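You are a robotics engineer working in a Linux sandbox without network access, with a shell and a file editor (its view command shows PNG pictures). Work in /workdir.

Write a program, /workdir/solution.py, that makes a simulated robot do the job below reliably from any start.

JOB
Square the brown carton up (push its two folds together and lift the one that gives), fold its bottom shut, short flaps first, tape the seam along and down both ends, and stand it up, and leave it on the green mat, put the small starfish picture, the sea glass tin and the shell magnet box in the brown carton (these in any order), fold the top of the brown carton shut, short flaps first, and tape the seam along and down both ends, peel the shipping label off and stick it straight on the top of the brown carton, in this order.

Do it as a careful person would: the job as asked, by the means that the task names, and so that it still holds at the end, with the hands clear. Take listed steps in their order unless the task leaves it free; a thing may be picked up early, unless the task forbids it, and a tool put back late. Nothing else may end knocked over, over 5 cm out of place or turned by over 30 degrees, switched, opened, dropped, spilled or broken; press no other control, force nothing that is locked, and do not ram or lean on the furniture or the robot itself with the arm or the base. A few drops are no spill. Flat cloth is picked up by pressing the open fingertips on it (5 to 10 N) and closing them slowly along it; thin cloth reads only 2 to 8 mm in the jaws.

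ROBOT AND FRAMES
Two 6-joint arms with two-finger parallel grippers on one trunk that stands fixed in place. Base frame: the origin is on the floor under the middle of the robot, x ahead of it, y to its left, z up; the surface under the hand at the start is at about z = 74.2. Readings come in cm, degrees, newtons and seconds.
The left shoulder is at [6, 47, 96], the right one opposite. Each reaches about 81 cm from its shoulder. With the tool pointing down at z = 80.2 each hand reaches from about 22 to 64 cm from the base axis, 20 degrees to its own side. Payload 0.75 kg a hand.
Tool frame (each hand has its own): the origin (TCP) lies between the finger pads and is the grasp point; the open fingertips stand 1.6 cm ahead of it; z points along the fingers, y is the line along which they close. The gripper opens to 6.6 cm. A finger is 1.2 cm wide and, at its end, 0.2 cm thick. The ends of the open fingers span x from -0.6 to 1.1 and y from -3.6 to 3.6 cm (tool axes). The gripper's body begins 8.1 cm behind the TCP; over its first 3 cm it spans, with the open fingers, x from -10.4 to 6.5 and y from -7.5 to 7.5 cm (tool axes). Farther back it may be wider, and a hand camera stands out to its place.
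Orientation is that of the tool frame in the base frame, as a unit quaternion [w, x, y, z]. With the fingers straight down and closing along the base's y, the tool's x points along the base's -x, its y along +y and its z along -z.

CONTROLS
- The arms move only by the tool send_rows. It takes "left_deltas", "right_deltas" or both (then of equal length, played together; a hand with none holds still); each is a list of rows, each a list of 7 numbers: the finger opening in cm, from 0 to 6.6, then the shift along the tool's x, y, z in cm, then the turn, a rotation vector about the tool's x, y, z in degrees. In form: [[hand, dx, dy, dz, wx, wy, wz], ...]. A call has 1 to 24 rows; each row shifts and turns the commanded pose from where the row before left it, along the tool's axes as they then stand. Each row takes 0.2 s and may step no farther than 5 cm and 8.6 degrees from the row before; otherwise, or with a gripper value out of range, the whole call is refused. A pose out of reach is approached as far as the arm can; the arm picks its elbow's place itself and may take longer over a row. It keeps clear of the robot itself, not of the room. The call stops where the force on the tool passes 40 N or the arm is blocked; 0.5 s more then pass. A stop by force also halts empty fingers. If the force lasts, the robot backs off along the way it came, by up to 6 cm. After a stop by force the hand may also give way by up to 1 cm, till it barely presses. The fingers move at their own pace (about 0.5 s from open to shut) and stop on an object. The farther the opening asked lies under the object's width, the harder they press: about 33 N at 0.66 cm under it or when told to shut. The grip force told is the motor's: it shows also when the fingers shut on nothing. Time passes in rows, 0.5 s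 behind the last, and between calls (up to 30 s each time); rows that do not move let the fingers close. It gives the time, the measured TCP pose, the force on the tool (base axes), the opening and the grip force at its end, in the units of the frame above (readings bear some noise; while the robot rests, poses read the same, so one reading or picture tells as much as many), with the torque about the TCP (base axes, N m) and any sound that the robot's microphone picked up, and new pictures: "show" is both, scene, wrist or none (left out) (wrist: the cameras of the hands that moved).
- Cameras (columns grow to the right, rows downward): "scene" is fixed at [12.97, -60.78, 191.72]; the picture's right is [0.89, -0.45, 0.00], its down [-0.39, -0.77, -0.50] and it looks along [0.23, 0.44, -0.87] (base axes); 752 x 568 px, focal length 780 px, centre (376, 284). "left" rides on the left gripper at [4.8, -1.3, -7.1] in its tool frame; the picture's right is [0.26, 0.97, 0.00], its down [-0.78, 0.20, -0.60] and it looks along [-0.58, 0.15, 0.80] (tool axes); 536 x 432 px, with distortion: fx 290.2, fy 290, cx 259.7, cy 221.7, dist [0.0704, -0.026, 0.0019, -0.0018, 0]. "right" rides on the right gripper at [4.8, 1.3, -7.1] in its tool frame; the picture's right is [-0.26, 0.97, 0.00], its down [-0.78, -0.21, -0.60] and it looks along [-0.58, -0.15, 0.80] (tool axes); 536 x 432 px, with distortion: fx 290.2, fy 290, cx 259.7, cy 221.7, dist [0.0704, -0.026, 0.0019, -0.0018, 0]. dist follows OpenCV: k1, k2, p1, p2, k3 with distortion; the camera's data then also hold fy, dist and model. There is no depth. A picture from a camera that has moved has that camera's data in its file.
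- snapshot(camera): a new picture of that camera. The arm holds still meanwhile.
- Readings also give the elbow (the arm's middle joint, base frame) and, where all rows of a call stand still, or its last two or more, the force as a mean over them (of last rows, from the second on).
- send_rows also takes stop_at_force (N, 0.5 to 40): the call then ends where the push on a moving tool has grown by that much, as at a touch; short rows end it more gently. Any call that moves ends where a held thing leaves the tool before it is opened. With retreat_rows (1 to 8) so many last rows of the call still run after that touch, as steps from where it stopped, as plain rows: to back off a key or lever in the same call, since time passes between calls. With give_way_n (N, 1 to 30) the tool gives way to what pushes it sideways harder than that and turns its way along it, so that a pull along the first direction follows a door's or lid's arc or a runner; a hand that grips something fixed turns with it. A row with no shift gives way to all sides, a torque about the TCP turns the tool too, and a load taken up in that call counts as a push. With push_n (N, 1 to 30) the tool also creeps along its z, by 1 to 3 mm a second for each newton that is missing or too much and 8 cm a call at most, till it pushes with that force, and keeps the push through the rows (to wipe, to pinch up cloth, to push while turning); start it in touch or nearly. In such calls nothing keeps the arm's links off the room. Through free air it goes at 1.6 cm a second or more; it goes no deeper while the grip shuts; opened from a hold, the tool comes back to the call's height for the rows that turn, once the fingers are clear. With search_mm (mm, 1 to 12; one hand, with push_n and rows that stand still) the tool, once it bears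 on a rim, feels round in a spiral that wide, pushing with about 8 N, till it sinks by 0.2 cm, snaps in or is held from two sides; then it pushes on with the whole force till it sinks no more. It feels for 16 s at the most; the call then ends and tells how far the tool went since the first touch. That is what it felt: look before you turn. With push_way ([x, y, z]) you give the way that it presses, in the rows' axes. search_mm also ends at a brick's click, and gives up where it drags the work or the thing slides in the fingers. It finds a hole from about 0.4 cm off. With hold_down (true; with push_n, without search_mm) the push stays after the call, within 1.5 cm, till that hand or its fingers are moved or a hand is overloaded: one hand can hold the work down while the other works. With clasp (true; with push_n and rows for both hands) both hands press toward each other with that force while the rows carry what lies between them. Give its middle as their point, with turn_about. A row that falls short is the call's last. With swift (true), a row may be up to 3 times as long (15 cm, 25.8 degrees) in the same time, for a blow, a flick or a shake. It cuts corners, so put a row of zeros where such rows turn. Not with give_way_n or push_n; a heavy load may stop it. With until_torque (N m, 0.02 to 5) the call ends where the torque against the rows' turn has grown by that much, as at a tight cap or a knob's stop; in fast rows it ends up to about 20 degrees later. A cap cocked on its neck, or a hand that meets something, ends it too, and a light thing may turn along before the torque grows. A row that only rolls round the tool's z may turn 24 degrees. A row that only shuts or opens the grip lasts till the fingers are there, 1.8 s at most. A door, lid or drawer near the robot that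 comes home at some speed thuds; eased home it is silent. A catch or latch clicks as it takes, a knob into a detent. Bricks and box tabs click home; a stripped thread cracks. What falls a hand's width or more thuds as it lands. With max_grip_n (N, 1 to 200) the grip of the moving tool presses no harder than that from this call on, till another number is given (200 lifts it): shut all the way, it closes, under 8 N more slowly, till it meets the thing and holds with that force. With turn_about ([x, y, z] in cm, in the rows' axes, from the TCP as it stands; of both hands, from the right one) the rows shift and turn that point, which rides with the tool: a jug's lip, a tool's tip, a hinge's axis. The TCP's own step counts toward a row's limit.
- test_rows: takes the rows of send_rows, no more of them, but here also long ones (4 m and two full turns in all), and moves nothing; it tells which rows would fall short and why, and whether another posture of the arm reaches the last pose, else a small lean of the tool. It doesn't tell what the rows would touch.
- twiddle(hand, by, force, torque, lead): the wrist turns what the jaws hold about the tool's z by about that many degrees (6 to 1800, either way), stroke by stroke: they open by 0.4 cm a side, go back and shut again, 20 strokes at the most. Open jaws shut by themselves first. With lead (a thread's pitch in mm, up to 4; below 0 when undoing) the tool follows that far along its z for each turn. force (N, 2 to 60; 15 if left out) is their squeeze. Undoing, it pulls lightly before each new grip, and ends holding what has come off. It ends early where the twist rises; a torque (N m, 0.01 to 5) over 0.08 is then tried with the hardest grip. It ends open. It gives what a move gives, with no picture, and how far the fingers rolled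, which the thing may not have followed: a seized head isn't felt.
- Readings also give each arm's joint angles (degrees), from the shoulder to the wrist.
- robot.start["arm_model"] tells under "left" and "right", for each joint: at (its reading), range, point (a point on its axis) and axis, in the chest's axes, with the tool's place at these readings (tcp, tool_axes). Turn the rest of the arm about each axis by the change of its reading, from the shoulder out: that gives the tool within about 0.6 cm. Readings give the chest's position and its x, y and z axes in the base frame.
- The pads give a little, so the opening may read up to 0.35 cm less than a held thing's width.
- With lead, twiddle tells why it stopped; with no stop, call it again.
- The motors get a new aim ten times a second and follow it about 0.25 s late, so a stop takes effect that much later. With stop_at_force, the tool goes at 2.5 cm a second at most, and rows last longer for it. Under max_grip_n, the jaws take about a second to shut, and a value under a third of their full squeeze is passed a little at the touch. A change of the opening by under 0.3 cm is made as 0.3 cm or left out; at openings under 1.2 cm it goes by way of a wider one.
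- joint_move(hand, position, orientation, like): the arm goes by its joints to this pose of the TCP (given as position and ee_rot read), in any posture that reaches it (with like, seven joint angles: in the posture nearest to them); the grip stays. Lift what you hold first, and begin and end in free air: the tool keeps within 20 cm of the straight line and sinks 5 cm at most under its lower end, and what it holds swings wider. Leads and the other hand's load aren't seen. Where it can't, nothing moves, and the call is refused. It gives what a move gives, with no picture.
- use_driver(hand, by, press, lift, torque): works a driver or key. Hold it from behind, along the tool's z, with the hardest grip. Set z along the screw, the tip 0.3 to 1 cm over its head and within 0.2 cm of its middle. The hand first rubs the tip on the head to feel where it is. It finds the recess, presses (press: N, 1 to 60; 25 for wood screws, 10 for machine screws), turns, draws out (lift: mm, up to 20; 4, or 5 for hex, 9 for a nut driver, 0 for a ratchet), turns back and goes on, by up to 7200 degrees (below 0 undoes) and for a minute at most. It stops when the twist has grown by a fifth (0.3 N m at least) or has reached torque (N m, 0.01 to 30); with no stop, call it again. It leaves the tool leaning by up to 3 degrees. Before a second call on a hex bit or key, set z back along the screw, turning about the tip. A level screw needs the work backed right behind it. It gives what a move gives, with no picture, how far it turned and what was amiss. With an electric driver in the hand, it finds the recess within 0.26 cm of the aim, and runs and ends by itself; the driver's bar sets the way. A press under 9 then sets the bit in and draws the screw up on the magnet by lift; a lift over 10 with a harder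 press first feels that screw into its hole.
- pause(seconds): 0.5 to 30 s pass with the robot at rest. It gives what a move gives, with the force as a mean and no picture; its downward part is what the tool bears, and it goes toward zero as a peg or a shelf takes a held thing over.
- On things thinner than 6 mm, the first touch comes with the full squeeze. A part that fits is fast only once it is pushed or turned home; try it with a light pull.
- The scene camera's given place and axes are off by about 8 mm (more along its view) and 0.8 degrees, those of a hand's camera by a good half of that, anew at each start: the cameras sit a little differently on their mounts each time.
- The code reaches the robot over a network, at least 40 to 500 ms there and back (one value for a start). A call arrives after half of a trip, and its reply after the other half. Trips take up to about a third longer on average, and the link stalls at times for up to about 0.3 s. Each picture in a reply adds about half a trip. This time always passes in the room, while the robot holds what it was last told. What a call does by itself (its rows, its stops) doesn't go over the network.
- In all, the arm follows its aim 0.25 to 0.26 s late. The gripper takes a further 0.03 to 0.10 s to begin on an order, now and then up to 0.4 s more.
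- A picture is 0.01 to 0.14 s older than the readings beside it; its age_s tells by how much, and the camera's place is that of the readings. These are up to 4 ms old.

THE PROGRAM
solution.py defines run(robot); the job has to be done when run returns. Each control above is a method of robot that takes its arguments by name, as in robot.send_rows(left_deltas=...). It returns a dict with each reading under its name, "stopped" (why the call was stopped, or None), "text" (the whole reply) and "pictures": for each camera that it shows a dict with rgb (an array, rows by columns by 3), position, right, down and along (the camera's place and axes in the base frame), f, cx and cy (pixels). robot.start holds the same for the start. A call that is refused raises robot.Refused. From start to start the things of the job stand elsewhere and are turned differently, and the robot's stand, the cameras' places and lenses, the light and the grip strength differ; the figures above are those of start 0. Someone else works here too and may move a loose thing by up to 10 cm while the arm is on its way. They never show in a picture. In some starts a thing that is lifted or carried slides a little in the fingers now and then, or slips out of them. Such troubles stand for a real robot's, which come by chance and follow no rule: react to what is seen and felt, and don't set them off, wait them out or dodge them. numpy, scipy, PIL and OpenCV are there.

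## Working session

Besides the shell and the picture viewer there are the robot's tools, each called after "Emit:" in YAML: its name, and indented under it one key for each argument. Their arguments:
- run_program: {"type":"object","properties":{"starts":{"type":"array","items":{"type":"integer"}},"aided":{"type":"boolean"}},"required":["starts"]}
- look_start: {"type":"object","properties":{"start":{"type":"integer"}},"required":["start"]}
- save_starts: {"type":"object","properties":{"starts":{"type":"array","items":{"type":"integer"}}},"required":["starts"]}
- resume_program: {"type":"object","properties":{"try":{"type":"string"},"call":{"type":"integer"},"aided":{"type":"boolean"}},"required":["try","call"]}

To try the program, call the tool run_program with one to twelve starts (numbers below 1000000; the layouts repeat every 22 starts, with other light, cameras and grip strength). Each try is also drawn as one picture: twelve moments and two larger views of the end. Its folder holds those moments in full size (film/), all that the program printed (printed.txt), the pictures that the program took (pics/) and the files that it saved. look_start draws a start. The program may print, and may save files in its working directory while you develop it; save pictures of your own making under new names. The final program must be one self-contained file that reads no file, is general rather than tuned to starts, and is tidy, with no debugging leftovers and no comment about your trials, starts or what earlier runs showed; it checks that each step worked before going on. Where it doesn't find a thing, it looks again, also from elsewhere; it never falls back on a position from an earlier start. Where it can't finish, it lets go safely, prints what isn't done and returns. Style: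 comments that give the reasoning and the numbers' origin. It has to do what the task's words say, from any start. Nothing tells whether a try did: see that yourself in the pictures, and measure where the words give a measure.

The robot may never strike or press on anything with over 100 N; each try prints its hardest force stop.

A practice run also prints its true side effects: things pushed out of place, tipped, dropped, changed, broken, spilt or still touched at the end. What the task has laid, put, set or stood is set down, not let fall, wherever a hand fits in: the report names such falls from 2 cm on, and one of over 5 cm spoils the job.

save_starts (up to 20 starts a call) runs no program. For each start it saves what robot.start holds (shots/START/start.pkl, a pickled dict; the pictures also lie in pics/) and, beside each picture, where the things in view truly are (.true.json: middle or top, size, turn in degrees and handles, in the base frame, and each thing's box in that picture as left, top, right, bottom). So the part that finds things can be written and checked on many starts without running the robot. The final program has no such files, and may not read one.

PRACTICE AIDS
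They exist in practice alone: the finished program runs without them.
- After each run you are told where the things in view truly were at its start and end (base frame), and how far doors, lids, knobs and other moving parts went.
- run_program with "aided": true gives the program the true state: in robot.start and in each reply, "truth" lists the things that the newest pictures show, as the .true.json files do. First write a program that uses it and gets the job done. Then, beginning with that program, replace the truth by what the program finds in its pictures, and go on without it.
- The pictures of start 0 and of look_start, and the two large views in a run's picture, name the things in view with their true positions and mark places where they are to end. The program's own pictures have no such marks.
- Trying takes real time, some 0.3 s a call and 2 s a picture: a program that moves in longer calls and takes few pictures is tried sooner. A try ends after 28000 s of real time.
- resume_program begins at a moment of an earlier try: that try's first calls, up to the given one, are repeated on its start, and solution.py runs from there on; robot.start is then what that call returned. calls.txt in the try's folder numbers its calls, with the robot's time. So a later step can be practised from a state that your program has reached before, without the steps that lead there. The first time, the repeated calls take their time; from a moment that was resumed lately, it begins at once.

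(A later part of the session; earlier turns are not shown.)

```bash
cd /workdir; cat src/c_view.py src/d_things.py src/e_calib.py
```

```text
# ----------------------------------------------------------------------------
# Pictures: colour maps, and the fit of a painted model to them.
# ----------------------------------------------------------------------------
def ramp(value, low, high):
    return np.clip((value - low) / (high - low), 0, 1)


def tones(log):
    """Log colour as brightness, at half weight because shadows change it, and two ratios that they do not."""
    return log.mean(-1) / 2, log[..., 0] - log[..., 1], log[..., 2] - log[..., 1]


class View:
    """A picture, straightened to that of a pinhole camera, and the camera's pose."""

    def __init__(self, picture):
        f = picture["f"]
        self.K = np.array([[f, 0, picture["cx"]], [0, picture.get("fy", f), picture["cy"]], [0, 0, 1]])
        self.rgb = cv2.undistort(np.ascontiguousarray(picture["rgb"]), self.K, vec(*picture.get("dist", [0] * 5)))
        self.pose = pose(picture["position"], axes(picture["along"], x=vec(*picture["right"])))
        self.clear = cv2.erode(np.float32(self.rgb.max(2) > 0), np.ones((7, 7)), borderValue=0)
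        log = np.log(cv2.GaussianBlur(self.rgb.astype(np.float32), (0, 0), 0.7) + 8)
        self.shade, self.redness, self.blueness = _, red, blue = tones(log)
        # The cameras' colour casts move the ratios by under 0.1.
        self.card = ramp(red - blue, 0.2, 0.4)  # carton 0.55, tape 1.0, table and paper under 0.2
        self.paper = 1 - self.card
        self.orange = ramp(red - blue, 0.7, 0.9)
        self.blue = ramp(blue - red, 0.3, 0.5) * ramp(blue, 0.1, 0.18)  # the gun's hub and handle
        self.teal = ramp(-red, 0.15, 0.3) * ramp(blue, -0.09, -0.04) * ramp(-blue, -0.2, -0.13)
        green = ramp(-red - blue, 0.2, 0.45) * ramp(-blue, 0.02, 0.07)
        self.green = cv2.morphologyEx(green, cv2.MORPH_CLOSE, np.ones((5, 5)))  # across the mat's grid lines

        self.mat = np.maximum(self.green, self.card / 2)  # under the carton there may or may not be mat

    def hide(self, shapes):
        """Leave out what these parts of the robot may cover, except where it has a thing's colour."""
        coloured = np.maximum.reduce([self.card, self.green, self.blue, self.teal]) > 0.5
        self.clear *= (self.paint([(corners, 1) for corners in shapes]) == 0) | coloured

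    def pixels(self, points):
        c = place(inv(self.pose), points) @ self.K.T
        return c[..., :2] / np.maximum(c[..., 2:], 0.1)

    def at_level(self, pixels, z):
        pixels = np.asarray(pixels, float)
        rays = np.concatenate([pixels, np.ones_like(pixels[..., :1])], -1) @ (self.pose[:3, :3] @ inv(self.K)).T
        return self.pose[:3, 3] + rays * (z - self.pose[2, 3]) / np.minimum(rays[..., 2:], -1e-3)

    def sample(self, image, points, border=cv2.BORDER_CONSTANT):
        uv = self.pixels(points).astype(np.float32).reshape(-1, points.shape[-2], 2)
        out = cv2.remap(image, uv[..., 0], uv[..., 1], cv2.INTER_LINEAR, borderMode=border)
        return out.reshape(points.shape[:-1] + image.shape[2:])

    def outline(self, corners):
        """The convex outline in pixels of a set of corners, without what lies behind the camera."""
        depth = (corners - self.pose[:3, 3]) @ self.pose[:3, 2] - 3
        if depth.min() < 0:
            i, k = np.nonzero((depth[:, None] > 0) & (depth < 0))
            cuts = corners[i] + (corners[k] - corners[i]) * (depth[i] / (depth[i] - depth[k]))[:, None]
            corners = np.vstack([corners[depth > 0], cuts])
        return cv2.convexHull(self.pixels(corners).astype(np.float32))[:, 0] if len(corners) else np.zeros((1, 2))

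    def paint(self, parts, corner=(0, 0), size=None, scale=1.0):
        """The number of the last of the parts, (corners, number), that covers each pixel of a window."""
        image = np.zeros(size or self.clear.shape, np.uint8)
        for corners, number in parts:
            points = (self.outline(corners) + 0.5 - corner) * scale - 0.5
            cv2.fillPoly(image, [np.round(points * 16).astype(np.int32)], number, shift=4)
        return image

    def search(self, kind, centre, reach, turns, cell, hidden=False):
        """Correlate a thing's pattern with the picture seen from above: the best (x, y, turn) and its score."""
        image = np.dstack([getattr(self, name) for name in kind.maps])
        shown = (self.clear > 0) & np.logical_not(hidden)
        image = np.where(shown[..., None], image, np.median(image[shown], 0)).astype(np.float32)
        pattern, corner = kind.pattern(cell)
        spare, best = int(reach / cell), (None, -np.inf)
        xs, ys = (corner[k] + cell * np.arange(-spare, pattern.shape[1 - k] + spare) for k in (0, 1))
        spots = np.stack(np.meshgrid(xs, ys, [kind.level]), -1)[:, :, 0]
        for turn in turns:
            M = level_pose(*centre[:2], turn)
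            seen = cv2.GaussianBlur(self.sample(image, place(M, spots), cv2.BORDER_REPLICATE), (0, 0), 0.2 / cell)
            gain = cv2.matchTemplate(seen, pattern, cv2.TM_CCOEFF) / ((pattern - pattern.mean((0, 1))) ** 2).sum()
            likeness = cv2.matchTemplate(seen, pattern, cv2.TM_CCOEFF_NORMED) ** 2 + 1e-6
            score = 2 * gain * likeness / (likeness + gain ** 2)  # 1 only for the same pattern at the same contrast
            row, column = np.unravel_index(score.argmax(), score.shape)
            if score.max() > best[1]:
                best = vec(*place(M, cell * vec(column - spare, row - spare, 0))[:2], turn), score.max()
        return best

    def find(self, kind, centre, reach, hidden):
        """The pose of a thing within reach of centre, or None if it is not there or not fully in the picture."""
        rough, _ = self.search(kind, centre, reach, kind.turns, 0.4, hidden)
        fine, self.score = self.search(kind, rough, 1.2, rough[2] + np.arange(-7, 7.1, 1), 0.1, hidden)
        corners = np.vstack([corners for corners, _ in kind.at(level_pose(*fine))])
        if self.score < 0.6 or self.sample(self.clear, corners[None]).mean() < 0.7:
            return None
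        return level_pose(*fine)

    def match(self, maps, parts_of, start, spread, levels=(8, 4, 2, 1)):
        """Fit the numbers of a model, known to about spread, so that its parts 1, 2... cover maps 1, 2...

        Gauss-Newton on blurred pictures, from coarse to fine.  Returns the numbers and the share of
        the model's visible area that agrees with the picture.
        """
        p, spread, shape = vec(*start), vec(*spread), np.array(self.clear.shape[::-1])

        def corners(p):
            return np.clip(self.pixels(np.vstack([c for c, _ in parts_of(p)])), -shape, 2 * shape)

        for level in levels:
            at = corners(p)
            low = np.clip(at.min(0) - 5 * level - 3, 0, shape - 8).astype(int)
            size = np.maximum((np.minimum(at.max(0) + 5 * level + 3, shape) - low) // level, 1).astype(int)
            window = np.s_[low[1]:low[1] + size[1] * level, low[0]:low[0] + size[0] * level]

            def shrink(image):
                return cv2.GaussianBlur(cv2.resize(image, tuple(size), interpolation=cv2.INTER_AREA), (0, 0), 1)

            def painted(p):
                image = self.paint(parts_of(p), low, (3 * size[1], 3 * size[0]), 3 / level)
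                return np.array([shrink(np.float32(image == k + 1)) for k in range(len(maps))])

            care = shrink(self.clear[window])
            seen = np.array([shrink((m * self.clear)[window]) for m in maps]) / np.maximum(care, 0.05)
            nudges = [d / 100 for d in np.diag(spread)]
            nudges = [d * min(100, level / max(norm(corners(p + d) - at, axis=1).mean(), 1e-6)) / 2 for d in nudges]
            for _ in range(8):
                model = painted(p)
                slopes = np.array([((painted(p + d) - painted(p - d)) * care).ravel() / (2 * d.sum()) for d in nudges])
                weight = 0.5 * level ** 2  # at full size this trusts each 15 px of outline to 0.7 px
                step = np.linalg.solve(weight * slopes @ slopes.T + np.diag(spread ** -2),
                                       weight * slopes @ ((seen - model) * care).ravel() + (start - p) / spread ** 2)
                p = p + step
                if (np.abs(step) < 0.2 * np.sum(nudges, 0)).all():
                    break
        self.misfit = float((np.abs(seen - model) * care).sum() * level ** 2)
        return p, float((np.minimum(seen, model) * care).sum() / max((model * care).sum(), 20))


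# ----------------------------------------------------------------------------
# The things of the job, as measured in pictures of them.
# ----------------------------------------------------------------------------
MAT = 74.2  # height of the mat's top
HALF_LONG, HALF_SHORT, HALF_WALL, FLAP, CARD = 11.0, 7.5, 4.8, 7.45, 0.35


def slab(xs, ys, zs):
    return np.array([(x, y, z) for x in xs for y in ys for z in np.atleast_1d(zs)], float)


def drum(x, y, radius, zs):
    return np.array([(x + radius * cos(a), y + radius * sin(a), z) for a in range(0, 360, 15) for z in np.atleast_1d(zs)])


def box(xs, ys, top, M=np.eye(4)):
    """An obstacle that stands on the table: its pose and half sizes."""
    low, high = vec(xs[0], ys[0], TABLE), vec(xs[1], ys[1], top)
    return M @ pose((low + high) / 2), (high - low) / 2


class Kind:
    """A thing's looks: convex parts, each with the values that it has in the named maps of a View.

    Its frame lies on the floor, so z is the height that a part has while the thing is on the table.
    Without maps the values are colours, for a light in which the table reads 150.
    """

    def __init__(self, name, level, parts, boxes=(), maps=None, turns=range(0, 360, 10)):
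        self.name, self.level, self.parts, self.boxes, self.turns = name, level, parts, boxes, turns
        self.maps = maps or ("shade", "redness", "blueness")
        self.values = [v if maps else tones(np.log(vec(*v) / 150)) for _, v in parts]

    def at(self, M):
        return [(place(M, corners), int(np.argmax(v)) + 1) for corners, v in self.parts]

    def pattern(self, cell):
        """The thing from above with a rim of table round it, and the place of the first pixel."""
        corners = np.vstack([c[:, :2] for c, _ in self.parts])
        low, size = corners.min(0) - 0.8, np.round((np.ptp(corners, axis=0) + 1.6) / cell).astype(int) + 1
        image = np.zeros((4 * size[1], 4 * size[0], len(self.maps)), np.float32)
        for (c, _), value in zip(self.parts, self.values):
            outline = cv2.convexHull(np.float32((c[:, :2] - low) / cell * 4 + 1.5))
            cv2.fillPoly(image, [np.round(outline * 16).astype(np.int32)], [float(v) for v in value], shift=4)
        return cv2.GaussianBlur(cv2.resize(image, tuple(size), interpolation=cv2.INTER_AREA), (0, 0), 0.2 / cell), low


WHITE = (205, 200, 198)
GREEN_MAT = Kind("green mat", MAT, [(slab((-15, 15), (-22, 22), MAT), [1])], maps=["mat"], turns=range(-30, 31, 3))
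FLAT_CARTON = Kind("carton", 75, [(slab((-18.7, 18.7), (-12.3, 12.3), 75), [1])], maps=["card"], turns=range(-180, 0, 3))
TIN = Kind("sea glass tin", 77.6, [(drum(0, 0, 2.7, 77.6), WHITE), (drum(0, 0, 2.4, 77.6), (95, 160, 170))],
           [box((-2.7, 2.7), (-2.7, 2.7), 77.6)], turns=[0])
MAGNETS = Kind("shell magnet box", 77.2,
               [(slab((-4, 4), (-2.5, 2.5), 77.2), WHITE), (slab((-4, 4), (-2.5, -1), 77.2), (125, 168, 175)),
                (slab((-3.3, 3.3), (0.5, 1.3), 77.2), (150, 148, 148))], [box((-4, 4), (-2.5, 2.5), 77.2)])
PICTURE = Kind("starfish picture", 76.6,  # sky, sea, surf, sand, the starfish and a piece of glass
               [(slab((-5, 5), ys, 76.6), colour) for ys, colour in (((1.2, 2.6), (185, 198, 205)), (
                   (-0.7, 1.2), (140, 178, 190)), ((-1.8, -0.7), WHITE), ((-2.6, -1.8), (220, 200, 170)))]
               + [(place(level_pose(2.3, 0.1, a), slab((0, 2), (-0.5, 0.5), 76.6)), (205, 175, 140)) for a in range(10, 360, 72)]
               + [(drum(-2.8, -0.7, 0.9, 76.6), (135, 188, 165))],
               [box((-5, 5), (-2.6, 2.6), 77.2)])
# x runs from the handle to the roll; the roll's axis is upright while the gun lies on the table.
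GUN = Kind("tape gun", 79, [(slab((-15.35, -2.2), (-2.7, -0.7), (75.8, 77.9)), (1, 0)),
                            (drum(3.9, 0.8, 5.4, (74.6, 79.4)), (0, 1)), (drum(3.9, 0.8, 3.7, 79.6), (1, 0))],
           [box((-15.5, 0), (-3, -0.4), 78.2), box((6, 15.5), (-6.5, 2), 80)]
           + [box((-5.4, 5.4), (-2.7, 2.7), 80, level_pose(3.9, 0.8, a)) for a in (0, 60, 120)], maps=["blue", "orange"])
# The label on its feeder; its end with the bar code stands free from x = -5.7 to -2.2.
LABEL = Kind("shipping label", 81.5,
             [(slab((-2.2, 8), (-5.7, 5.7), 81.5), (65, 65, 78)), (slab((-5.7, 5.7), (-3.8, 3.8), 81.5), WHITE),
              (slab((-4.4, -2.3), (-2.9, 2.9), 81.5), (135, 133, 131)), (slab((-0.8, 0.3), (-3.1, 3.1), 81.5), (190, 150, 145))],
             [box((-2.4, 8.6), (-6, 6), 81.6), box((-5.7, 0), (-3.8, 3.8), 81.6)])
ITEMS = (PICTURE, MAGNETS, TIN)


class Carton:
    """The carton's state.  Its frame has x along the long walls and z toward the flaps that are worked on.

    It lies on a long wall (flat at skew 2, square at 90), or stands on its top flaps, or on its bottom.
    flaps are the angles of the short (-x, +x) and the long flaps (-y, +y): 0 is straight, 90 is shut.
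    """

    def __init__(self, stance, x, y, turn, skew=90, flaps=(0, 0, 0, 0)):
        self.stance, self.x, self.y, self.turn, self.skew, self.flaps = stance, x, y, turn, skew, tuple(flaps)

    def but(self, **changes):
        return Carton(**{**vars(self), **changes})

    def changed(self, p):
        """With x, y, turn, skew and perhaps the flaps changed by these amounts."""
        flaps = np.add(self.flaps, p[4:]) if len(p) > 4 else self.flaps
        return Carton(self.stance, self.x + p[0], self.y + p[1], self.turn + p[2], self.skew + p[3], flaps)

    def squared(self, skew):
        """Opened to this skew while its lower wall stays where it is."""
        return self.changed((*self.frame[:2, 0] * HALF_SHORT * (cos(skew) - cos(self.skew)), 0, skew - self.skew))

    @property
    def frame(self):
        if self.stance == "lying":
            return level_pose(self.x, self.y, self.turn, MAT + CARD + HALF_SHORT * sin(self.skew)) @ pose(R=rot(X, 90))
        foot = FLAP + 0.15 if self.stance == "on flaps" else CARD / 2
        return level_pose(self.x, self.y, self.turn, MAT + foot + HALF_WALL)

    @property
    def rim(self):
        return self.frame @ pose(Z * HALF_WALL)

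    @property
    def top(self):
        """On the shut flaps."""
        return self.frame @ pose(Z * (HALF_WALL + CARD / 2))

    def parts(self):
        across, frame, parts = vec(cos(self.skew), sin(self.skew), 0), self.frame, []
        sides = [(s * HALF_LONG * X, across * HALF_SHORT, s * np.cross(across, Z)) for s in (-1, 1)]
        sides += [(s * HALF_SHORT * across, X * HALF_LONG, s * Y) for s in (-1, 1)]
        for (middle, along, out), angle in zip(sides, self.flaps):
            spans = [(middle - Z * HALF_WALL, Z * 2 * HALF_WALL, out)]
            spans += [(middle + Z * HALF_WALL, (Z * cos(angle) - out * sin(angle)) * FLAP, out * cos(angle) + Z * sin(angle))]
            spans += [(middle - Z * HALF_WALL, -out * FLAP, -Z) if self.stance == "on bottom" else
                      (middle - Z * HALF_WALL, -Z * FLAP, out)]
            for foot, span, face in spans:
                corners = foot + out * CARD / 2 + (SIGNS + (0, 1, 0)) @ np.array([along, span / 2, face * CARD / 2])
                parts.append((place(frame, corners), 2))
        return parts

    def bounds(self):
        corners = place(inv(self.frame), np.vstack([c for c, _ in self.parts()]))
        low, high = corners.min(0), corners.max(0)
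        return self.frame @ pose((low + high) / 2), (high - low) / 2

    def boxes(self):
        """The carton as obstacles; flaps that are spread count by themselves, as a hand may go under them."""
        boxes = [self.but(flaps=np.maximum(self.flaps, 0)).bounds()]
        for angle, (corners, _) in zip(self.flaps, self.parts()[1::3]):
            edges = (corners[[4, 2, 1]] - corners[0]).T / 2
            if angle < -10:
                boxes.append((pose(corners.mean(0), edges / norm(edges, axis=0)), norm(edges, axis=0)))
        return boxes


# ----------------------------------------------------------------------------
# Calibration.  The hands lie degrees off their readings because the joints'
# zeros are off.  The mat's 2 cm grid shows where a hand's camera truly is, so a
# few pictures of it give those errors, and with them the hands' places to 1 mm.
# ----------------------------------------------------------------------------
ARM_DOUBT = vec(1, 0.5, 0.5, 2.5, 1.8, 2.5, 0.6, 0.3, 0.25, 0.3, 0.3, 0.4, 0.4, 0.25, 0.4, 0.4)  # for Arm.adjust
MAT_DOUBT = vec(2, 2, 1)


def read_grid(view, mat, carton):
    """Rays to the grid's lines, the axis across each line and its place on that axis; None if unclear."""
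    shade = cv2.GaussianBlur(np.log(view.rgb[..., 0].astype(np.float32) + 8), (0, 0), 0.8)
    green = cv2.morphologyEx(np.float32(view.green > 0.5), cv2.MORPH_CLOSE, np.ones((9, 9)))
    slope = cv2.Sobel(shade, -1, 1, 0) + 1j * cv2.Sobel(shade, -1, 0, 1)
    real, imaginary, total = (cv2.GaussianBlur(np.float32(a), (0, 0), 2)
                              for a in ((slope ** 2).real, (slope ** 2).imag, abs(slope) ** 2))
    on_line = (cv2.morphologyEx(shade, cv2.MORPH_TOPHAT, np.ones((7, 7))) > 0.2) & (np.hypot(real, imaginary) > 0.8 * total)
    row, column = np.nonzero(on_line & (cv2.erode(green, np.ones((7, 7))) > 0))
    if len(row) < 500:
        return None
    some = np.linspace(0, len(row) - 1, 1500).astype(int)
    row, column, each = row[some], column[some], np.arange(len(some))
    angle = np.arctan2(imaginary[row, column], real[row, column]) / 2
    rays = np.column_stack([column, row, np.ones(len(row))]) @ inv(view.K).T
    normals = np.cross(rays, np.column_stack([-np.sin(angle), np.cos(angle), 0 * angle]))
    normals /= norm(normals, axis=1)[:, None]

    # The lines' directions give the camera's turn, their spacing its height and their phase its place in a cell.
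    top = shifted(mat, MAT * Z)
    guess = inv(top) @ view.pose
    R = guess[:3, :3]
    for scale in (0.1, 0.03):
        across = 1 - np.abs(normals @ R.T)[:, :2].argmin(1)
        R = rot_exp(solve(lambda w: (normals @ (rot_exp(w) @ R).T)[each, 1 - across], np.zeros(3), scale)) @ R
    down = rays @ R.T
    offsets, heights = down[each, across] / -down[:, 2], guess[2, 3] + np.arange(-2.5, 2.5, 0.04)
    waves = np.array([[np.exp(1j * np.pi * h * offsets[across == k]).sum() for k in (0, 1)] for h in heights])
    best = np.abs(waves).sum(1).argmax()
    first = vec(*(guess[:2, 3] + wrap(-np.angle(waves[best]) / np.pi - guess[:2, 3], 2)), heights[best], 0, 0, 0)

    def camera(p):
        return pose(p[:3], rot_exp(p[3:]) @ R)

    def misses(p):
        at, pixel = on_grid(camera(p), rays, across)
        return wrap(at, 2) / pixel

    fit = solve(misses, first, 1.5, 15)
    good = np.abs(misses(fit)) < 2.5
    if good.mean() < 0.8 or min((across[good] == k).sum() for k in (0, 1)) < 150:
        return None

    # Which cell it is, the edges of mat and carton tell.
    parts, wrong = GREEN_MAT.at(mat) + carton.parts(), {}
    for cell in [(dx, dy, 0) for dx in range(-6, 7, 2) for dy in range(-6, 7, 2)]:
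        view.pose = top @ pose(cell) @ camera(fit)
        model = view.paint(parts)
        wrong[cell] = ((((model == 1) != (green > 0)) | (model == 2) & (view.card < 0.5)) * view.clear).sum()
    cell, second = sorted(wrong, key=wrong.get)[:2]
    if wrong[second] < wrong[cell] + 1200:
        return None
    at, _ = on_grid(pose(cell) @ camera(fit), rays, across)
    return rays[good][::4], across[good][::4], 2 * np.round(at[good][::4] / 2)


def on_grid(camera, rays, across):
    """Where rays meet the mat, on the given axes, and the size of a pixel there."""
    down = rays @ camera[:3, :3].T
    far = -camera[2, 3] / down[:, 2]
    return camera[across, 3] + far * down[np.arange(len(rays)), across], far / 290


def calibrate(arms, sightings, mat):
    """Adjust the arms to sightings, (arm, motors, *read_grid()); returns the mat's pose and those that fit."""
    def apply(p):
        for arm, errors in zip(arms, p[3:].reshape(2, -1)):
            arm.adjust(errors * ARM_DOUBT)
        x, y, turn = p[:3] * MAT_DOUBT
        return mat @ level_pose(x, y, turn)

    def misses(p):
        to_mat, out = inv(shifted(apply(p), MAT * Z)), []
        for arm, motors, rays, across, lines in sightings:
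            at, pixel = on_grid(to_mat @ arm.fk(motors + arm.zero) @ arm.mount, rays, across)
            out.append((at - lines) / pixel)
        return out

    while True:
        # A picture's pixels share their errors, so each counts as uncertain by 4 px.
        p = solve(lambda p: np.concatenate([np.concatenate(misses(p)) / 4, p]), np.zeros(35), 5, 5)
        rough = [np.abs(m).mean() for m in misses(p)]
        if max(rough) < 1.6 or len(sightings) < 4:
            return apply(p), sightings
        sightings = [s for s, r in zip(sightings, rough) if r < max(rough)]
```

```bash
cd /workdir; cat src/f_sight.py src/g_square.py
```

```text
# ----------------------------------------------------------------------------
# Looking: where the mat, the carton and the loose things are.
# ----------------------------------------------------------------------------
# What the arms keep off without looking: all that lies low on the table, and the leaflet,
# a tent 27 cm high whose front leans back by 20 degrees, from 4 cm or more behind the mat.
LOW_THINGS = (pose((55, 0, TABLE)), vec(38, 70, 6))
LEAFLET = (pose((61.5, -11, TABLE), rot(Y, 20)) @ pose((12, 0, 14)), vec(12, 31, 14))
GRID = slab(range(-14, 15, 2), range(-20, 21, 2), MAT)


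class Sight(Mover):
    def __init__(self, robot):
        super().__init__(robot)
        self.scene = self.scene_as_told = View(robot.start["pictures"]["scene"]).pose
        self.mat = self.carton = None
        self.places = {}  # {kind: pose} of what lies on the table
        self.sightings = []  # of the mat's grid
        self.clutter = False  # scene pixels that have the carton's colour but are not the carton

    def things(self, but=None):
        leaflet = shifted(LEAFLET[0], X * (0 if self.mat is None else max(0, self.mat[0, 3] - 42.5))), LEAFLET[1]
        return [leaflet] + [(M @ B, half) for kind, M in self.places.items() if kind is not but for B, half in kind.boxes]

    def obstacles(self):
        return [LOW_THINGS] + self.things() + (self.carton.boxes() if self.carton else [])

    def look(self, arm=None):
        """A picture from a hand's camera, or else from the scene camera."""
        name = arm.name if arm else "scene"
        self.take(self.robot.pause(seconds=0.5))
        view = View(self.robot.snapshot(camera=name)["pictures"][name])
        if arm:
            view.pose = arm.read @ arm.mount
            view.hide(arm.shape()[:2] + self.other(arm).shape())
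        else:
            view.pose = self.scene
            view.hide(self.left.shape() + self.right.shape())
            view.clear *= np.logical_not(self.clutter & (view.card > 0.2))
        return view

    def find_mat(self):
        """The mat and the flat carton, as the scene camera tells them before it is calibrated."""
        for posture in (PARK, PARK + vec(-30, -25, 0, 0, 0, 0)):
            for arm in self.arms:
                self.travel(arm, posture)
            view = self.look()
            mat, _ = view.search(GREEN_MAT, (45, 0), 25, GREEN_MAT.turns, 0.5)
            flat, _ = view.search(FLAT_CARTON, mat, 18, FLAT_CARTON.turns, 0.5)

            def parts(p):
                return GREEN_MAT.at(level_pose(*p[:3])) + Carton("lying", *p[3:], skew=2).parts()

            fit, agreement = view.match([view.green, view.card], parts, (*mat, *flat), (2, 2, 4) * 2)
            if agreement > 0.8:
                self.mat, self.carton = level_pose(*fit[:3]), Carton("lying", *fit[3:], skew=2)
                carton = cv2.dilate(view.paint(self.carton.parts()), np.ones((13, 13))) > 0
                self.clutter = cv2.dilate(np.uint8((view.card > 0.2) & ~carton), np.ones((3, 3))) > 0
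                return
        raise Trouble("the mat with the flat carton was not found")

    def grid_views(self, arm):
        """Joint angles from which the hand's camera sees much of the grid, each unlike those before."""
        rng, boxes, (M, half), views = np.random.default_rng(len(self.sightings)), self.obstacles(), self.carton.bounds(), []
        spots = place(self.mat, GRID)
        spots = spots[(np.abs(place(inv(M), spots)) > half + 0.5).any(1)]
        for _ in range(1500):
            way = rot_exp((*rng.normal(size=2) * 22, 0)) @ -Z
            R = axes(way, x=rng.normal(size=3)) @ rot(X, -12)  # the fingers hide the lower part of the picture
            camera = pose(rng.choice(spots) - way * rng.uniform(22, 32), R)
            Q, margin = arm.follow(arm.ik(camera @ inv(arm.mount))[0][rng.integers(2)], [camera @ inv(arm.mount)])
            if margin > 8 and way[2] < -0.75 and arm.clearance(Q, boxes, self.other(arm))[0] > 3:
                x, y, z = place(inv(camera), spots).T
                rays = spots + np.linspace(0, 1, 25)[:, None, None] * (camera[:3, 3] - spots)
                hidden = (np.abs(place(inv(M), rays)) < half).all(2).any(0)
                views.append((Q[0], ((abs(x) < 0.8 * z) & (abs(y + 0.3 * z) < 0.4 * z) & ~hidden).sum()))
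        taken = [motors + arm.zero for a, motors, *_ in self.sightings if a is arm]
        for _ in range(min(10, len(views))):
            q, _ = max(views, key=lambda v: v[1] * min([norm(v[0] - t) for t in taken] + [130]))
            taken.append(q)
            yield q

    def calibrate(self, wanted):
        """Take so many more pictures of the grid with each hand, then set arms and scene camera by them."""
        for arm in self.arms:
            self.park(self.other(arm))
            enough = len(self.sightings) + wanted
            for q in self.grid_views(arm):
                self.travel(arm, q, grip=6.6)
                grid = read_grid(self.look(arm), self.mat, self.carton)
                self.sightings += [(arm, arm.motors, *grid)] if grid else []
                if len(self.sightings) == enough:
                    break
        self.park(*self.arms)
        if not self.sightings:
            raise Trouble("the mat's grid could not be read")
        zeros = [arm.zero for arm in self.arms]
        self.mat, self.sightings = calibrate(self.arms, self.sightings, self.mat)
        for arm, zero in zip(self.arms, zeros):
            arm.q = arm.q + arm.zero - zero
        self.scene = self.scene_as_told
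        view, carton = self.look(), self.carton

        def camera(p):
            return self.scene @ pose(p[:3], rot_exp(p[3:6]))

        def parts(p):  # moving the things the other way is the same as moving the camera
            things = GREEN_MAT.at(self.mat) + carton.changed(p[6:]).parts()
            return [(place(self.scene @ inv(camera(p)), corners), number) for corners, number in things]

        fit, _ = view.match([view.green, view.card], parts, np.zeros(10), (0.8, 0.8, 1.2, 0.8, 0.8, 0.8, 3, 3, 5, 0.5))
        self.scene, self.carton = camera(fit), carton.changed(fit[6:10])

    def find_carton(self, *guesses, skew=0.01, flaps=0.01):
        """Fit the carton to a scene picture, and tell by how many cm it had to be moved.

        It is in one of the guessed states; skew and flaps say how far those may be off the guess.
        """
        view, best = self.look(), None
        spread = (4, 4, 10, skew) + (flaps,) * 4 * (flaps > 1)
        # Someone may have moved it by 10 cm: where the fit is poor, begin from places round about.
        for x, y in [(0, 0)] + [(8 * cos(a), 8 * sin(a)) for a in range(0, 360, 60)]:
            for guess in guesses or [self.carton]:
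                def parts(p):
                    return GREEN_MAT.at(self.mat) + start.changed(p).parts()

                start = guess.changed((x, y, 0, 0))
                fit, agreement = view.match([view.green, view.card], parts, np.zeros(len(spread)), spread, (16, 8, 4, 2, 1))
                if best is None or view.misfit < best[0]:
                    best = view.misfit, agreement, start.changed(fit)
            if best[1] > 0.92:
                break
        if best[1] < 0.8:
            raise Trouble("the carton is not as it should be")
        before, self.carton = self.carton, best[2]
        return max(norm(vec(self.carton.x - before.x, self.carton.y - before.y)), abs(self.carton.turn - before.turn) / 5)

    def look_from(self, arm, spot, far):
        """Look at a spot with a hand's camera, as steeply as the arm allows."""
        options, boxes = [], self.obstacles()
        for tilt in (0, 15, 30, 45):
            for side in range(0, 360, 45 if tilt else 360):
                way = pointing(rot(Z, side) @ X, tilt, Y)[:, 2]
                for turn in range(0, 360, 30):
                    M = pose(spot - far * way, axes(way, x=rot(Z, turn) @ X) @ rot(X, -15)) @ inv(arm.mount)
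                    Q, margin = arm.posture([M])
                    if margin > 5 and arm.clearance(Q, boxes, self.other(arm))[0] > 2:
                        options.append(Q[0])
            if options:
                self.travel(arm, min(options, key=lambda q: np.abs((q - arm.q) * SWEEP).sum()), grip=6.6)
                return self.look(arm)
        return None

    def bare_mat(self, view):
        """The mat's pixels, as its edge could pass for a thing's."""
        mat = (view.paint(GREEN_MAT.at(self.mat)) > 0) & (view.green > 0.3)
        return cv2.dilate(np.uint8(mat), np.ones((7, 7))) > 0

    def spot(self, view, kind, centre, reach):
        """The pose of a loose thing in a view, or None."""
        M = view.find(kind, centre, reach, self.bare_mat(view))
        if kind is GUN and M is not None:  # its parts lie at different heights, which the flat pattern ignores
            fit, _ = view.match([view.blue, view.orange], lambda p: GUN.at(M @ level_pose(*p)), (0, 0, 0), (1, 1, 4), (4, 2, 1))
            M = M @ level_pose(*fit)
        return M

    def survey(self, arm, kinds):
        """Find things on an arm's side of the table with its camera."""
        scores = dict.fromkeys(kinds, 0)

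        def spots():
            """Where they were last, where the scene camera sees something like them, and then all over."""
            yield from [self.places[kind][:2, 3] for kind in kinds if kind in self.places]
            self.park(arm)
            scene = self.look()
            for kind in kinds:
                if scores[kind] < 0.65:
                    yield scene.search(kind, (50, 32 * arm.side), 25, kind.turns, 0.4, self.bare_mat(scene))[0][:2]
            yield from [(x, y * arm.side) for y in (38, 22, 50) for x in (42, 60, 30)]

        for x, y in spots():
            view = self.look_from(arm, vec(x, y, TABLE + 3), 40)
            for kind in kinds if view else []:
                M = self.spot(view, kind, (x, y), 25)
                if M is not None and view.score > scores[kind]:
                    self.places[kind], scores[kind] = M, view.score
            if min(scores.values()) > 0.65:
                break
        for kind in kinds:
            if not scores[kind]:
                raise Trouble("the %s was not found" % kind.name)

    def reach_for(self, arm, kind, choose, grip):
        """Bring a hand over a loose thing and look again from there, as it may be moved meanwhile.

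        choose gives the path for the thing's pose; its first pose has the thing in the hand's picture.
        """
        for _ in range(5):
            before = self.places[kind]
            path = choose(before)
            self.approach({arm: path}, grip)
            M = self.spot(self.look(arm), kind, before[:2, 3], 12)
            if M is None:
                self.survey(arm, [kind])
                continue
            M = self.places[kind] = pose(M[:3, 3], before[:3, :3]) if kind is TIN else M
            if steps_between(M, before, 1.5, 8) == 1:
                return [M @ inv(before) @ P for P in path]
        raise Trouble("the %s could not be made out from close by" % kind.name)


# ----------------------------------------------------------------------------
# Squaring the carton up and standing it on its top flaps.
# ----------------------------------------------------------------------------
SPRUNG = 76  # the skew that the carton keeps by itself


class Squaring(Sight):
    def reach_for_carton(self, paths_for, grip, **loose):
        """Bring the hands to the paths for the carton; it may be moved meanwhile, so look again from there."""
        for _ in range(4):
            self.approach(paths_for(self.carton), grip)
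            if self.find_carton(**loose) < 1.5:
                paths = paths_for(self.carton)
                self.go({arm: path[0] for arm, path in paths.items()}, 1)
                return paths
        raise Trouble("the carton does not stay in its place")

    def squaring_paths(self, carton):
        """Fingertip poses, in a frame under the middle of the lower wall: the walls are 22 and 15 cm."""
        base = level_pose(carton.x, carton.y, carton.turn, MAT) @ pose(-X * HALF_SHORT * cos(carton.skew))

        def at(x, z, tilt):
            return base @ tip_at(vec(x, 0, z), pointing(X, tilt, -Y))

        def fold(angle, out=0.0):
            """The right fold swings round the lower wall's right edge, against the flank of the finger.

            That flank has to face the left fold: if it faced higher, the carton would ride up it.
            """
            aside, under = np.interp(angle, (2, 10, 45), (0.3, 0, 0.2)), np.interp(angle, (2, 10, 45), (0.35, 0.45, 1.2))
            return at(11 + aside + out + 15 * cos(angle), CARD - under + 15 * sin(angle), np.interp(angle, (10, 45), (-22, -5)))

        first = carton.skew if carton.skew > 8 else 2
        # The left fingertip stands on the mat; its hand leans back before the left wall rises against it.
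        left = [at(-13, 7, 30), at(-12.5, 1.5, 30), at(-12.3, 0, 30), at(-11.3, 0, 30)]
        right = [shifted(fold(first, 2), 6 * Z), shifted(fold(first, 1.5), Z), fold(first, 1.2), fold(first)]
        for angle in np.interp(range(7), (0, 1, 2, 6), (first + 8, first + 17, first + 27, 92)):
            left.append(at(-11.2, 0, np.interp(angle, (50, 92), (30, 45))))
            right.append(fold(angle))
        # Let go at 90 degrees it would fall flat again.  Folded on to 130 it springs back to about 76.
        for angle in (6, 12, 20, 28, 37, 45, 30, 15, 5, 0):
            left.append(at(11 - 21.9 * cos(angle), 0.4 + 21.9 * sin(angle), 45 + angle / 4))
            right.append(at(10.7, 14.3, -8 - angle / 2))
        left += [at(-12.5, 2, 45), at(-15, 8, 45)]
        right += [at(16, 14.3, -15), at(19, 20, -15)]
        return {self.left: left, self.right: right}

    def slide_carton(self, goal):
        """Slide the flat or shut carton under two fingertips, which grip it better than the mat does."""
        def paths_for(carton):
            flat = carton.stance == "lying"
            top = level_pose(carton.x, carton.y, carton.turn, MAT + 0.9) if flat else shifted(carton.rim, CARD * Z)
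            spots = ((-10, 0), (11, 0)) if flat else ((-7, 4.5), (7, -4.5))  # beside the tape
            return {arm: [arm.reaching(place(top, (*spot, z))) for z in (6, 2, 0)] for arm, spot in zip(self.arms, spots)}

        for force in (6, 9, 12):
            if norm(vec(self.carton.x - goal.x, self.carton.y - goal.y)) < 1.2 and abs(self.carton.turn - goal.turn) < 4:
                break
            paths = self.reach_for_carton(paths_for, 0)
            start, push = self.carton, {arm: -force * Z for arm in self.arms}
            way = [paths_for(start.changed(share * vec(goal.x - start.x, goal.y - start.y, goal.turn - start.turn, 0)))
                   for share in (0.25, 0.5, 0.75, 1)]
            self.go({arm: path[1:] for arm, path in paths.items()}, 1)
            self.press(push)
            self.go({arm: [paths[arm][2] for paths in way] for arm in self.arms}, 1, 2)
            self.let_up(*self.arms)
            self.go({arm: path[0] for arm, path in way[-1].items()})
            self.find_carton(goal)

    def squaring_place(self):
        """Where both hands have the most room: mostly aslant, with the right fold beside the gun's slim handle."""
        def room(carton):
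            paths = [(arm, path[1:18:2]) for arm, path in self.squaring_paths(carton).items()]
            paths.append((self.left, self.standing_path(carton.squared(SPRUNG))))
            return min(arm.room(path, self.things()) for arm, path in paths)

        places = [self.carton.but(x=x, y=y, turn=turn) for x, turn in ((37, -120), (38.5, -115), (41, -110))
                  for y in (-10, -8.5, -11.5, -7, -13)]
        return max(places, key=lambda carton: min(room(carton), 2))

    def square_up(self):
        left, right = self.arms
        for force in (22, 27, 30):
            if self.carton.skew < 8:
                self.slide_carton(self.squaring_place())
            paths = self.reach_for_carton(self.squaring_paths, 0)
            along = self.carton.frame[:3, 0] * (force if self.carton.skew < 12 else 3)

            def run(first, last, step, **options):
                self.go({arm: path[first:last + 1] for arm, path in paths.items()}, step, **options)

            run(1, 1, 1)
            self.settle(left, right)
            run(2, 2, 0.4, push={left: -4 * Z})
            self.settle(right)
            run(3, 3, 0.4)
            # Nearly flat, the carton only starts to open under about 20 N; lifted without that it tips as a plank.
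            self.press({left: along - 4 * Z, right: -along})
            run(4, 4, 0.4)
            run(5, 6, 0.7, push={left: along / 10 - 2 * Z, right: -along / 10})
            run(7, 10, 0.7, push={left: 0 * Z, right: 0 * Z})
            run(11, 22, 0.7)
            self.carton = self.carton.squared(SPRUNG)
            self.park(right, left)
            self.find_carton(self.carton, self.carton.squared(4), skew=20)
            if self.carton.skew > 60:
                return
        raise Trouble("the carton did not square up")

    def taping_place(self, stance):
        """Across the right arm's line of reach, and so near that its shoulder bears the gun at the far end."""
        return Carton(stance, np.clip(self.mat[0, 3] - 3, 40, 42), -7, -47)

    def standing_path(self, carton):
        goal = self.taping_place("on flaps")
        at = vec(HALF_SHORT * cos(carton.skew) - 6.5, HALF_SHORT * sin(carton.skew) + CARD / 2, HALF_WALL + FLAP - 2)
        R = axes((sin(20), 0, -cos(20)), x=-X)  # this slant keeps the forearm's roll in range
        # The hand comes in sloping by 12 degrees, which keeps the wrist off the robot's platform.
        reach = [carton.frame @ pose(at + back * Z, rot(X, -12) @ R) for back in (5, 0)]
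        # The carton hangs from the flap's crease and droops, so it is carried high until it is upright.
        return reach + [shifted(blend(carton.frame, goal.frame, share), lift * Z) @ pose(at, R) for share, lift in
                        ((0, 7), (0.2, 11), (0.4, 11), (0.6, 10), (0.8, 8), (1, 5), (1, 1.5), (1, -0.2))]

    def stand_on_top_flaps(self):
        """Take the upper bottom flap between the left fingers and swing the carton upright under it."""
        left = self.left
        for _ in range(4):
            path = self.reach_for_carton(lambda carton: {left: self.standing_path(carton)}, 4, skew=5)[left]
            lying, upright = self.carton, self.taping_place("on flaps").but(skew=self.carton.skew)
            self.go({left: path[1]}, 1)
            self.settle(left)
            self.set_grip(0, left, max_grip_n=200)
            try:
                left.carry(0.12)
                self.go({left: path[2:-1]}, 2, 5)
                self.settle(left)
                self.go({left: path[-1]}, 0.5)
                left.carry()
                states = [upright]
            except Slipped:
                states = [lying, lying.but(x=upright.x, y=upright.y, turn=-85), upright, upright.but(turn=-85)]
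            self.set_grip(4, left)
            self.go({left: left.aim @ pose(-7 * Z)})
            self.carton = states[0]
            self.park(left)
            self.find_carton(*states, skew=8)
            if self.carton.stance == "on flaps":
                return
        raise Trouble("the carton could not be stood on its top flaps")
```

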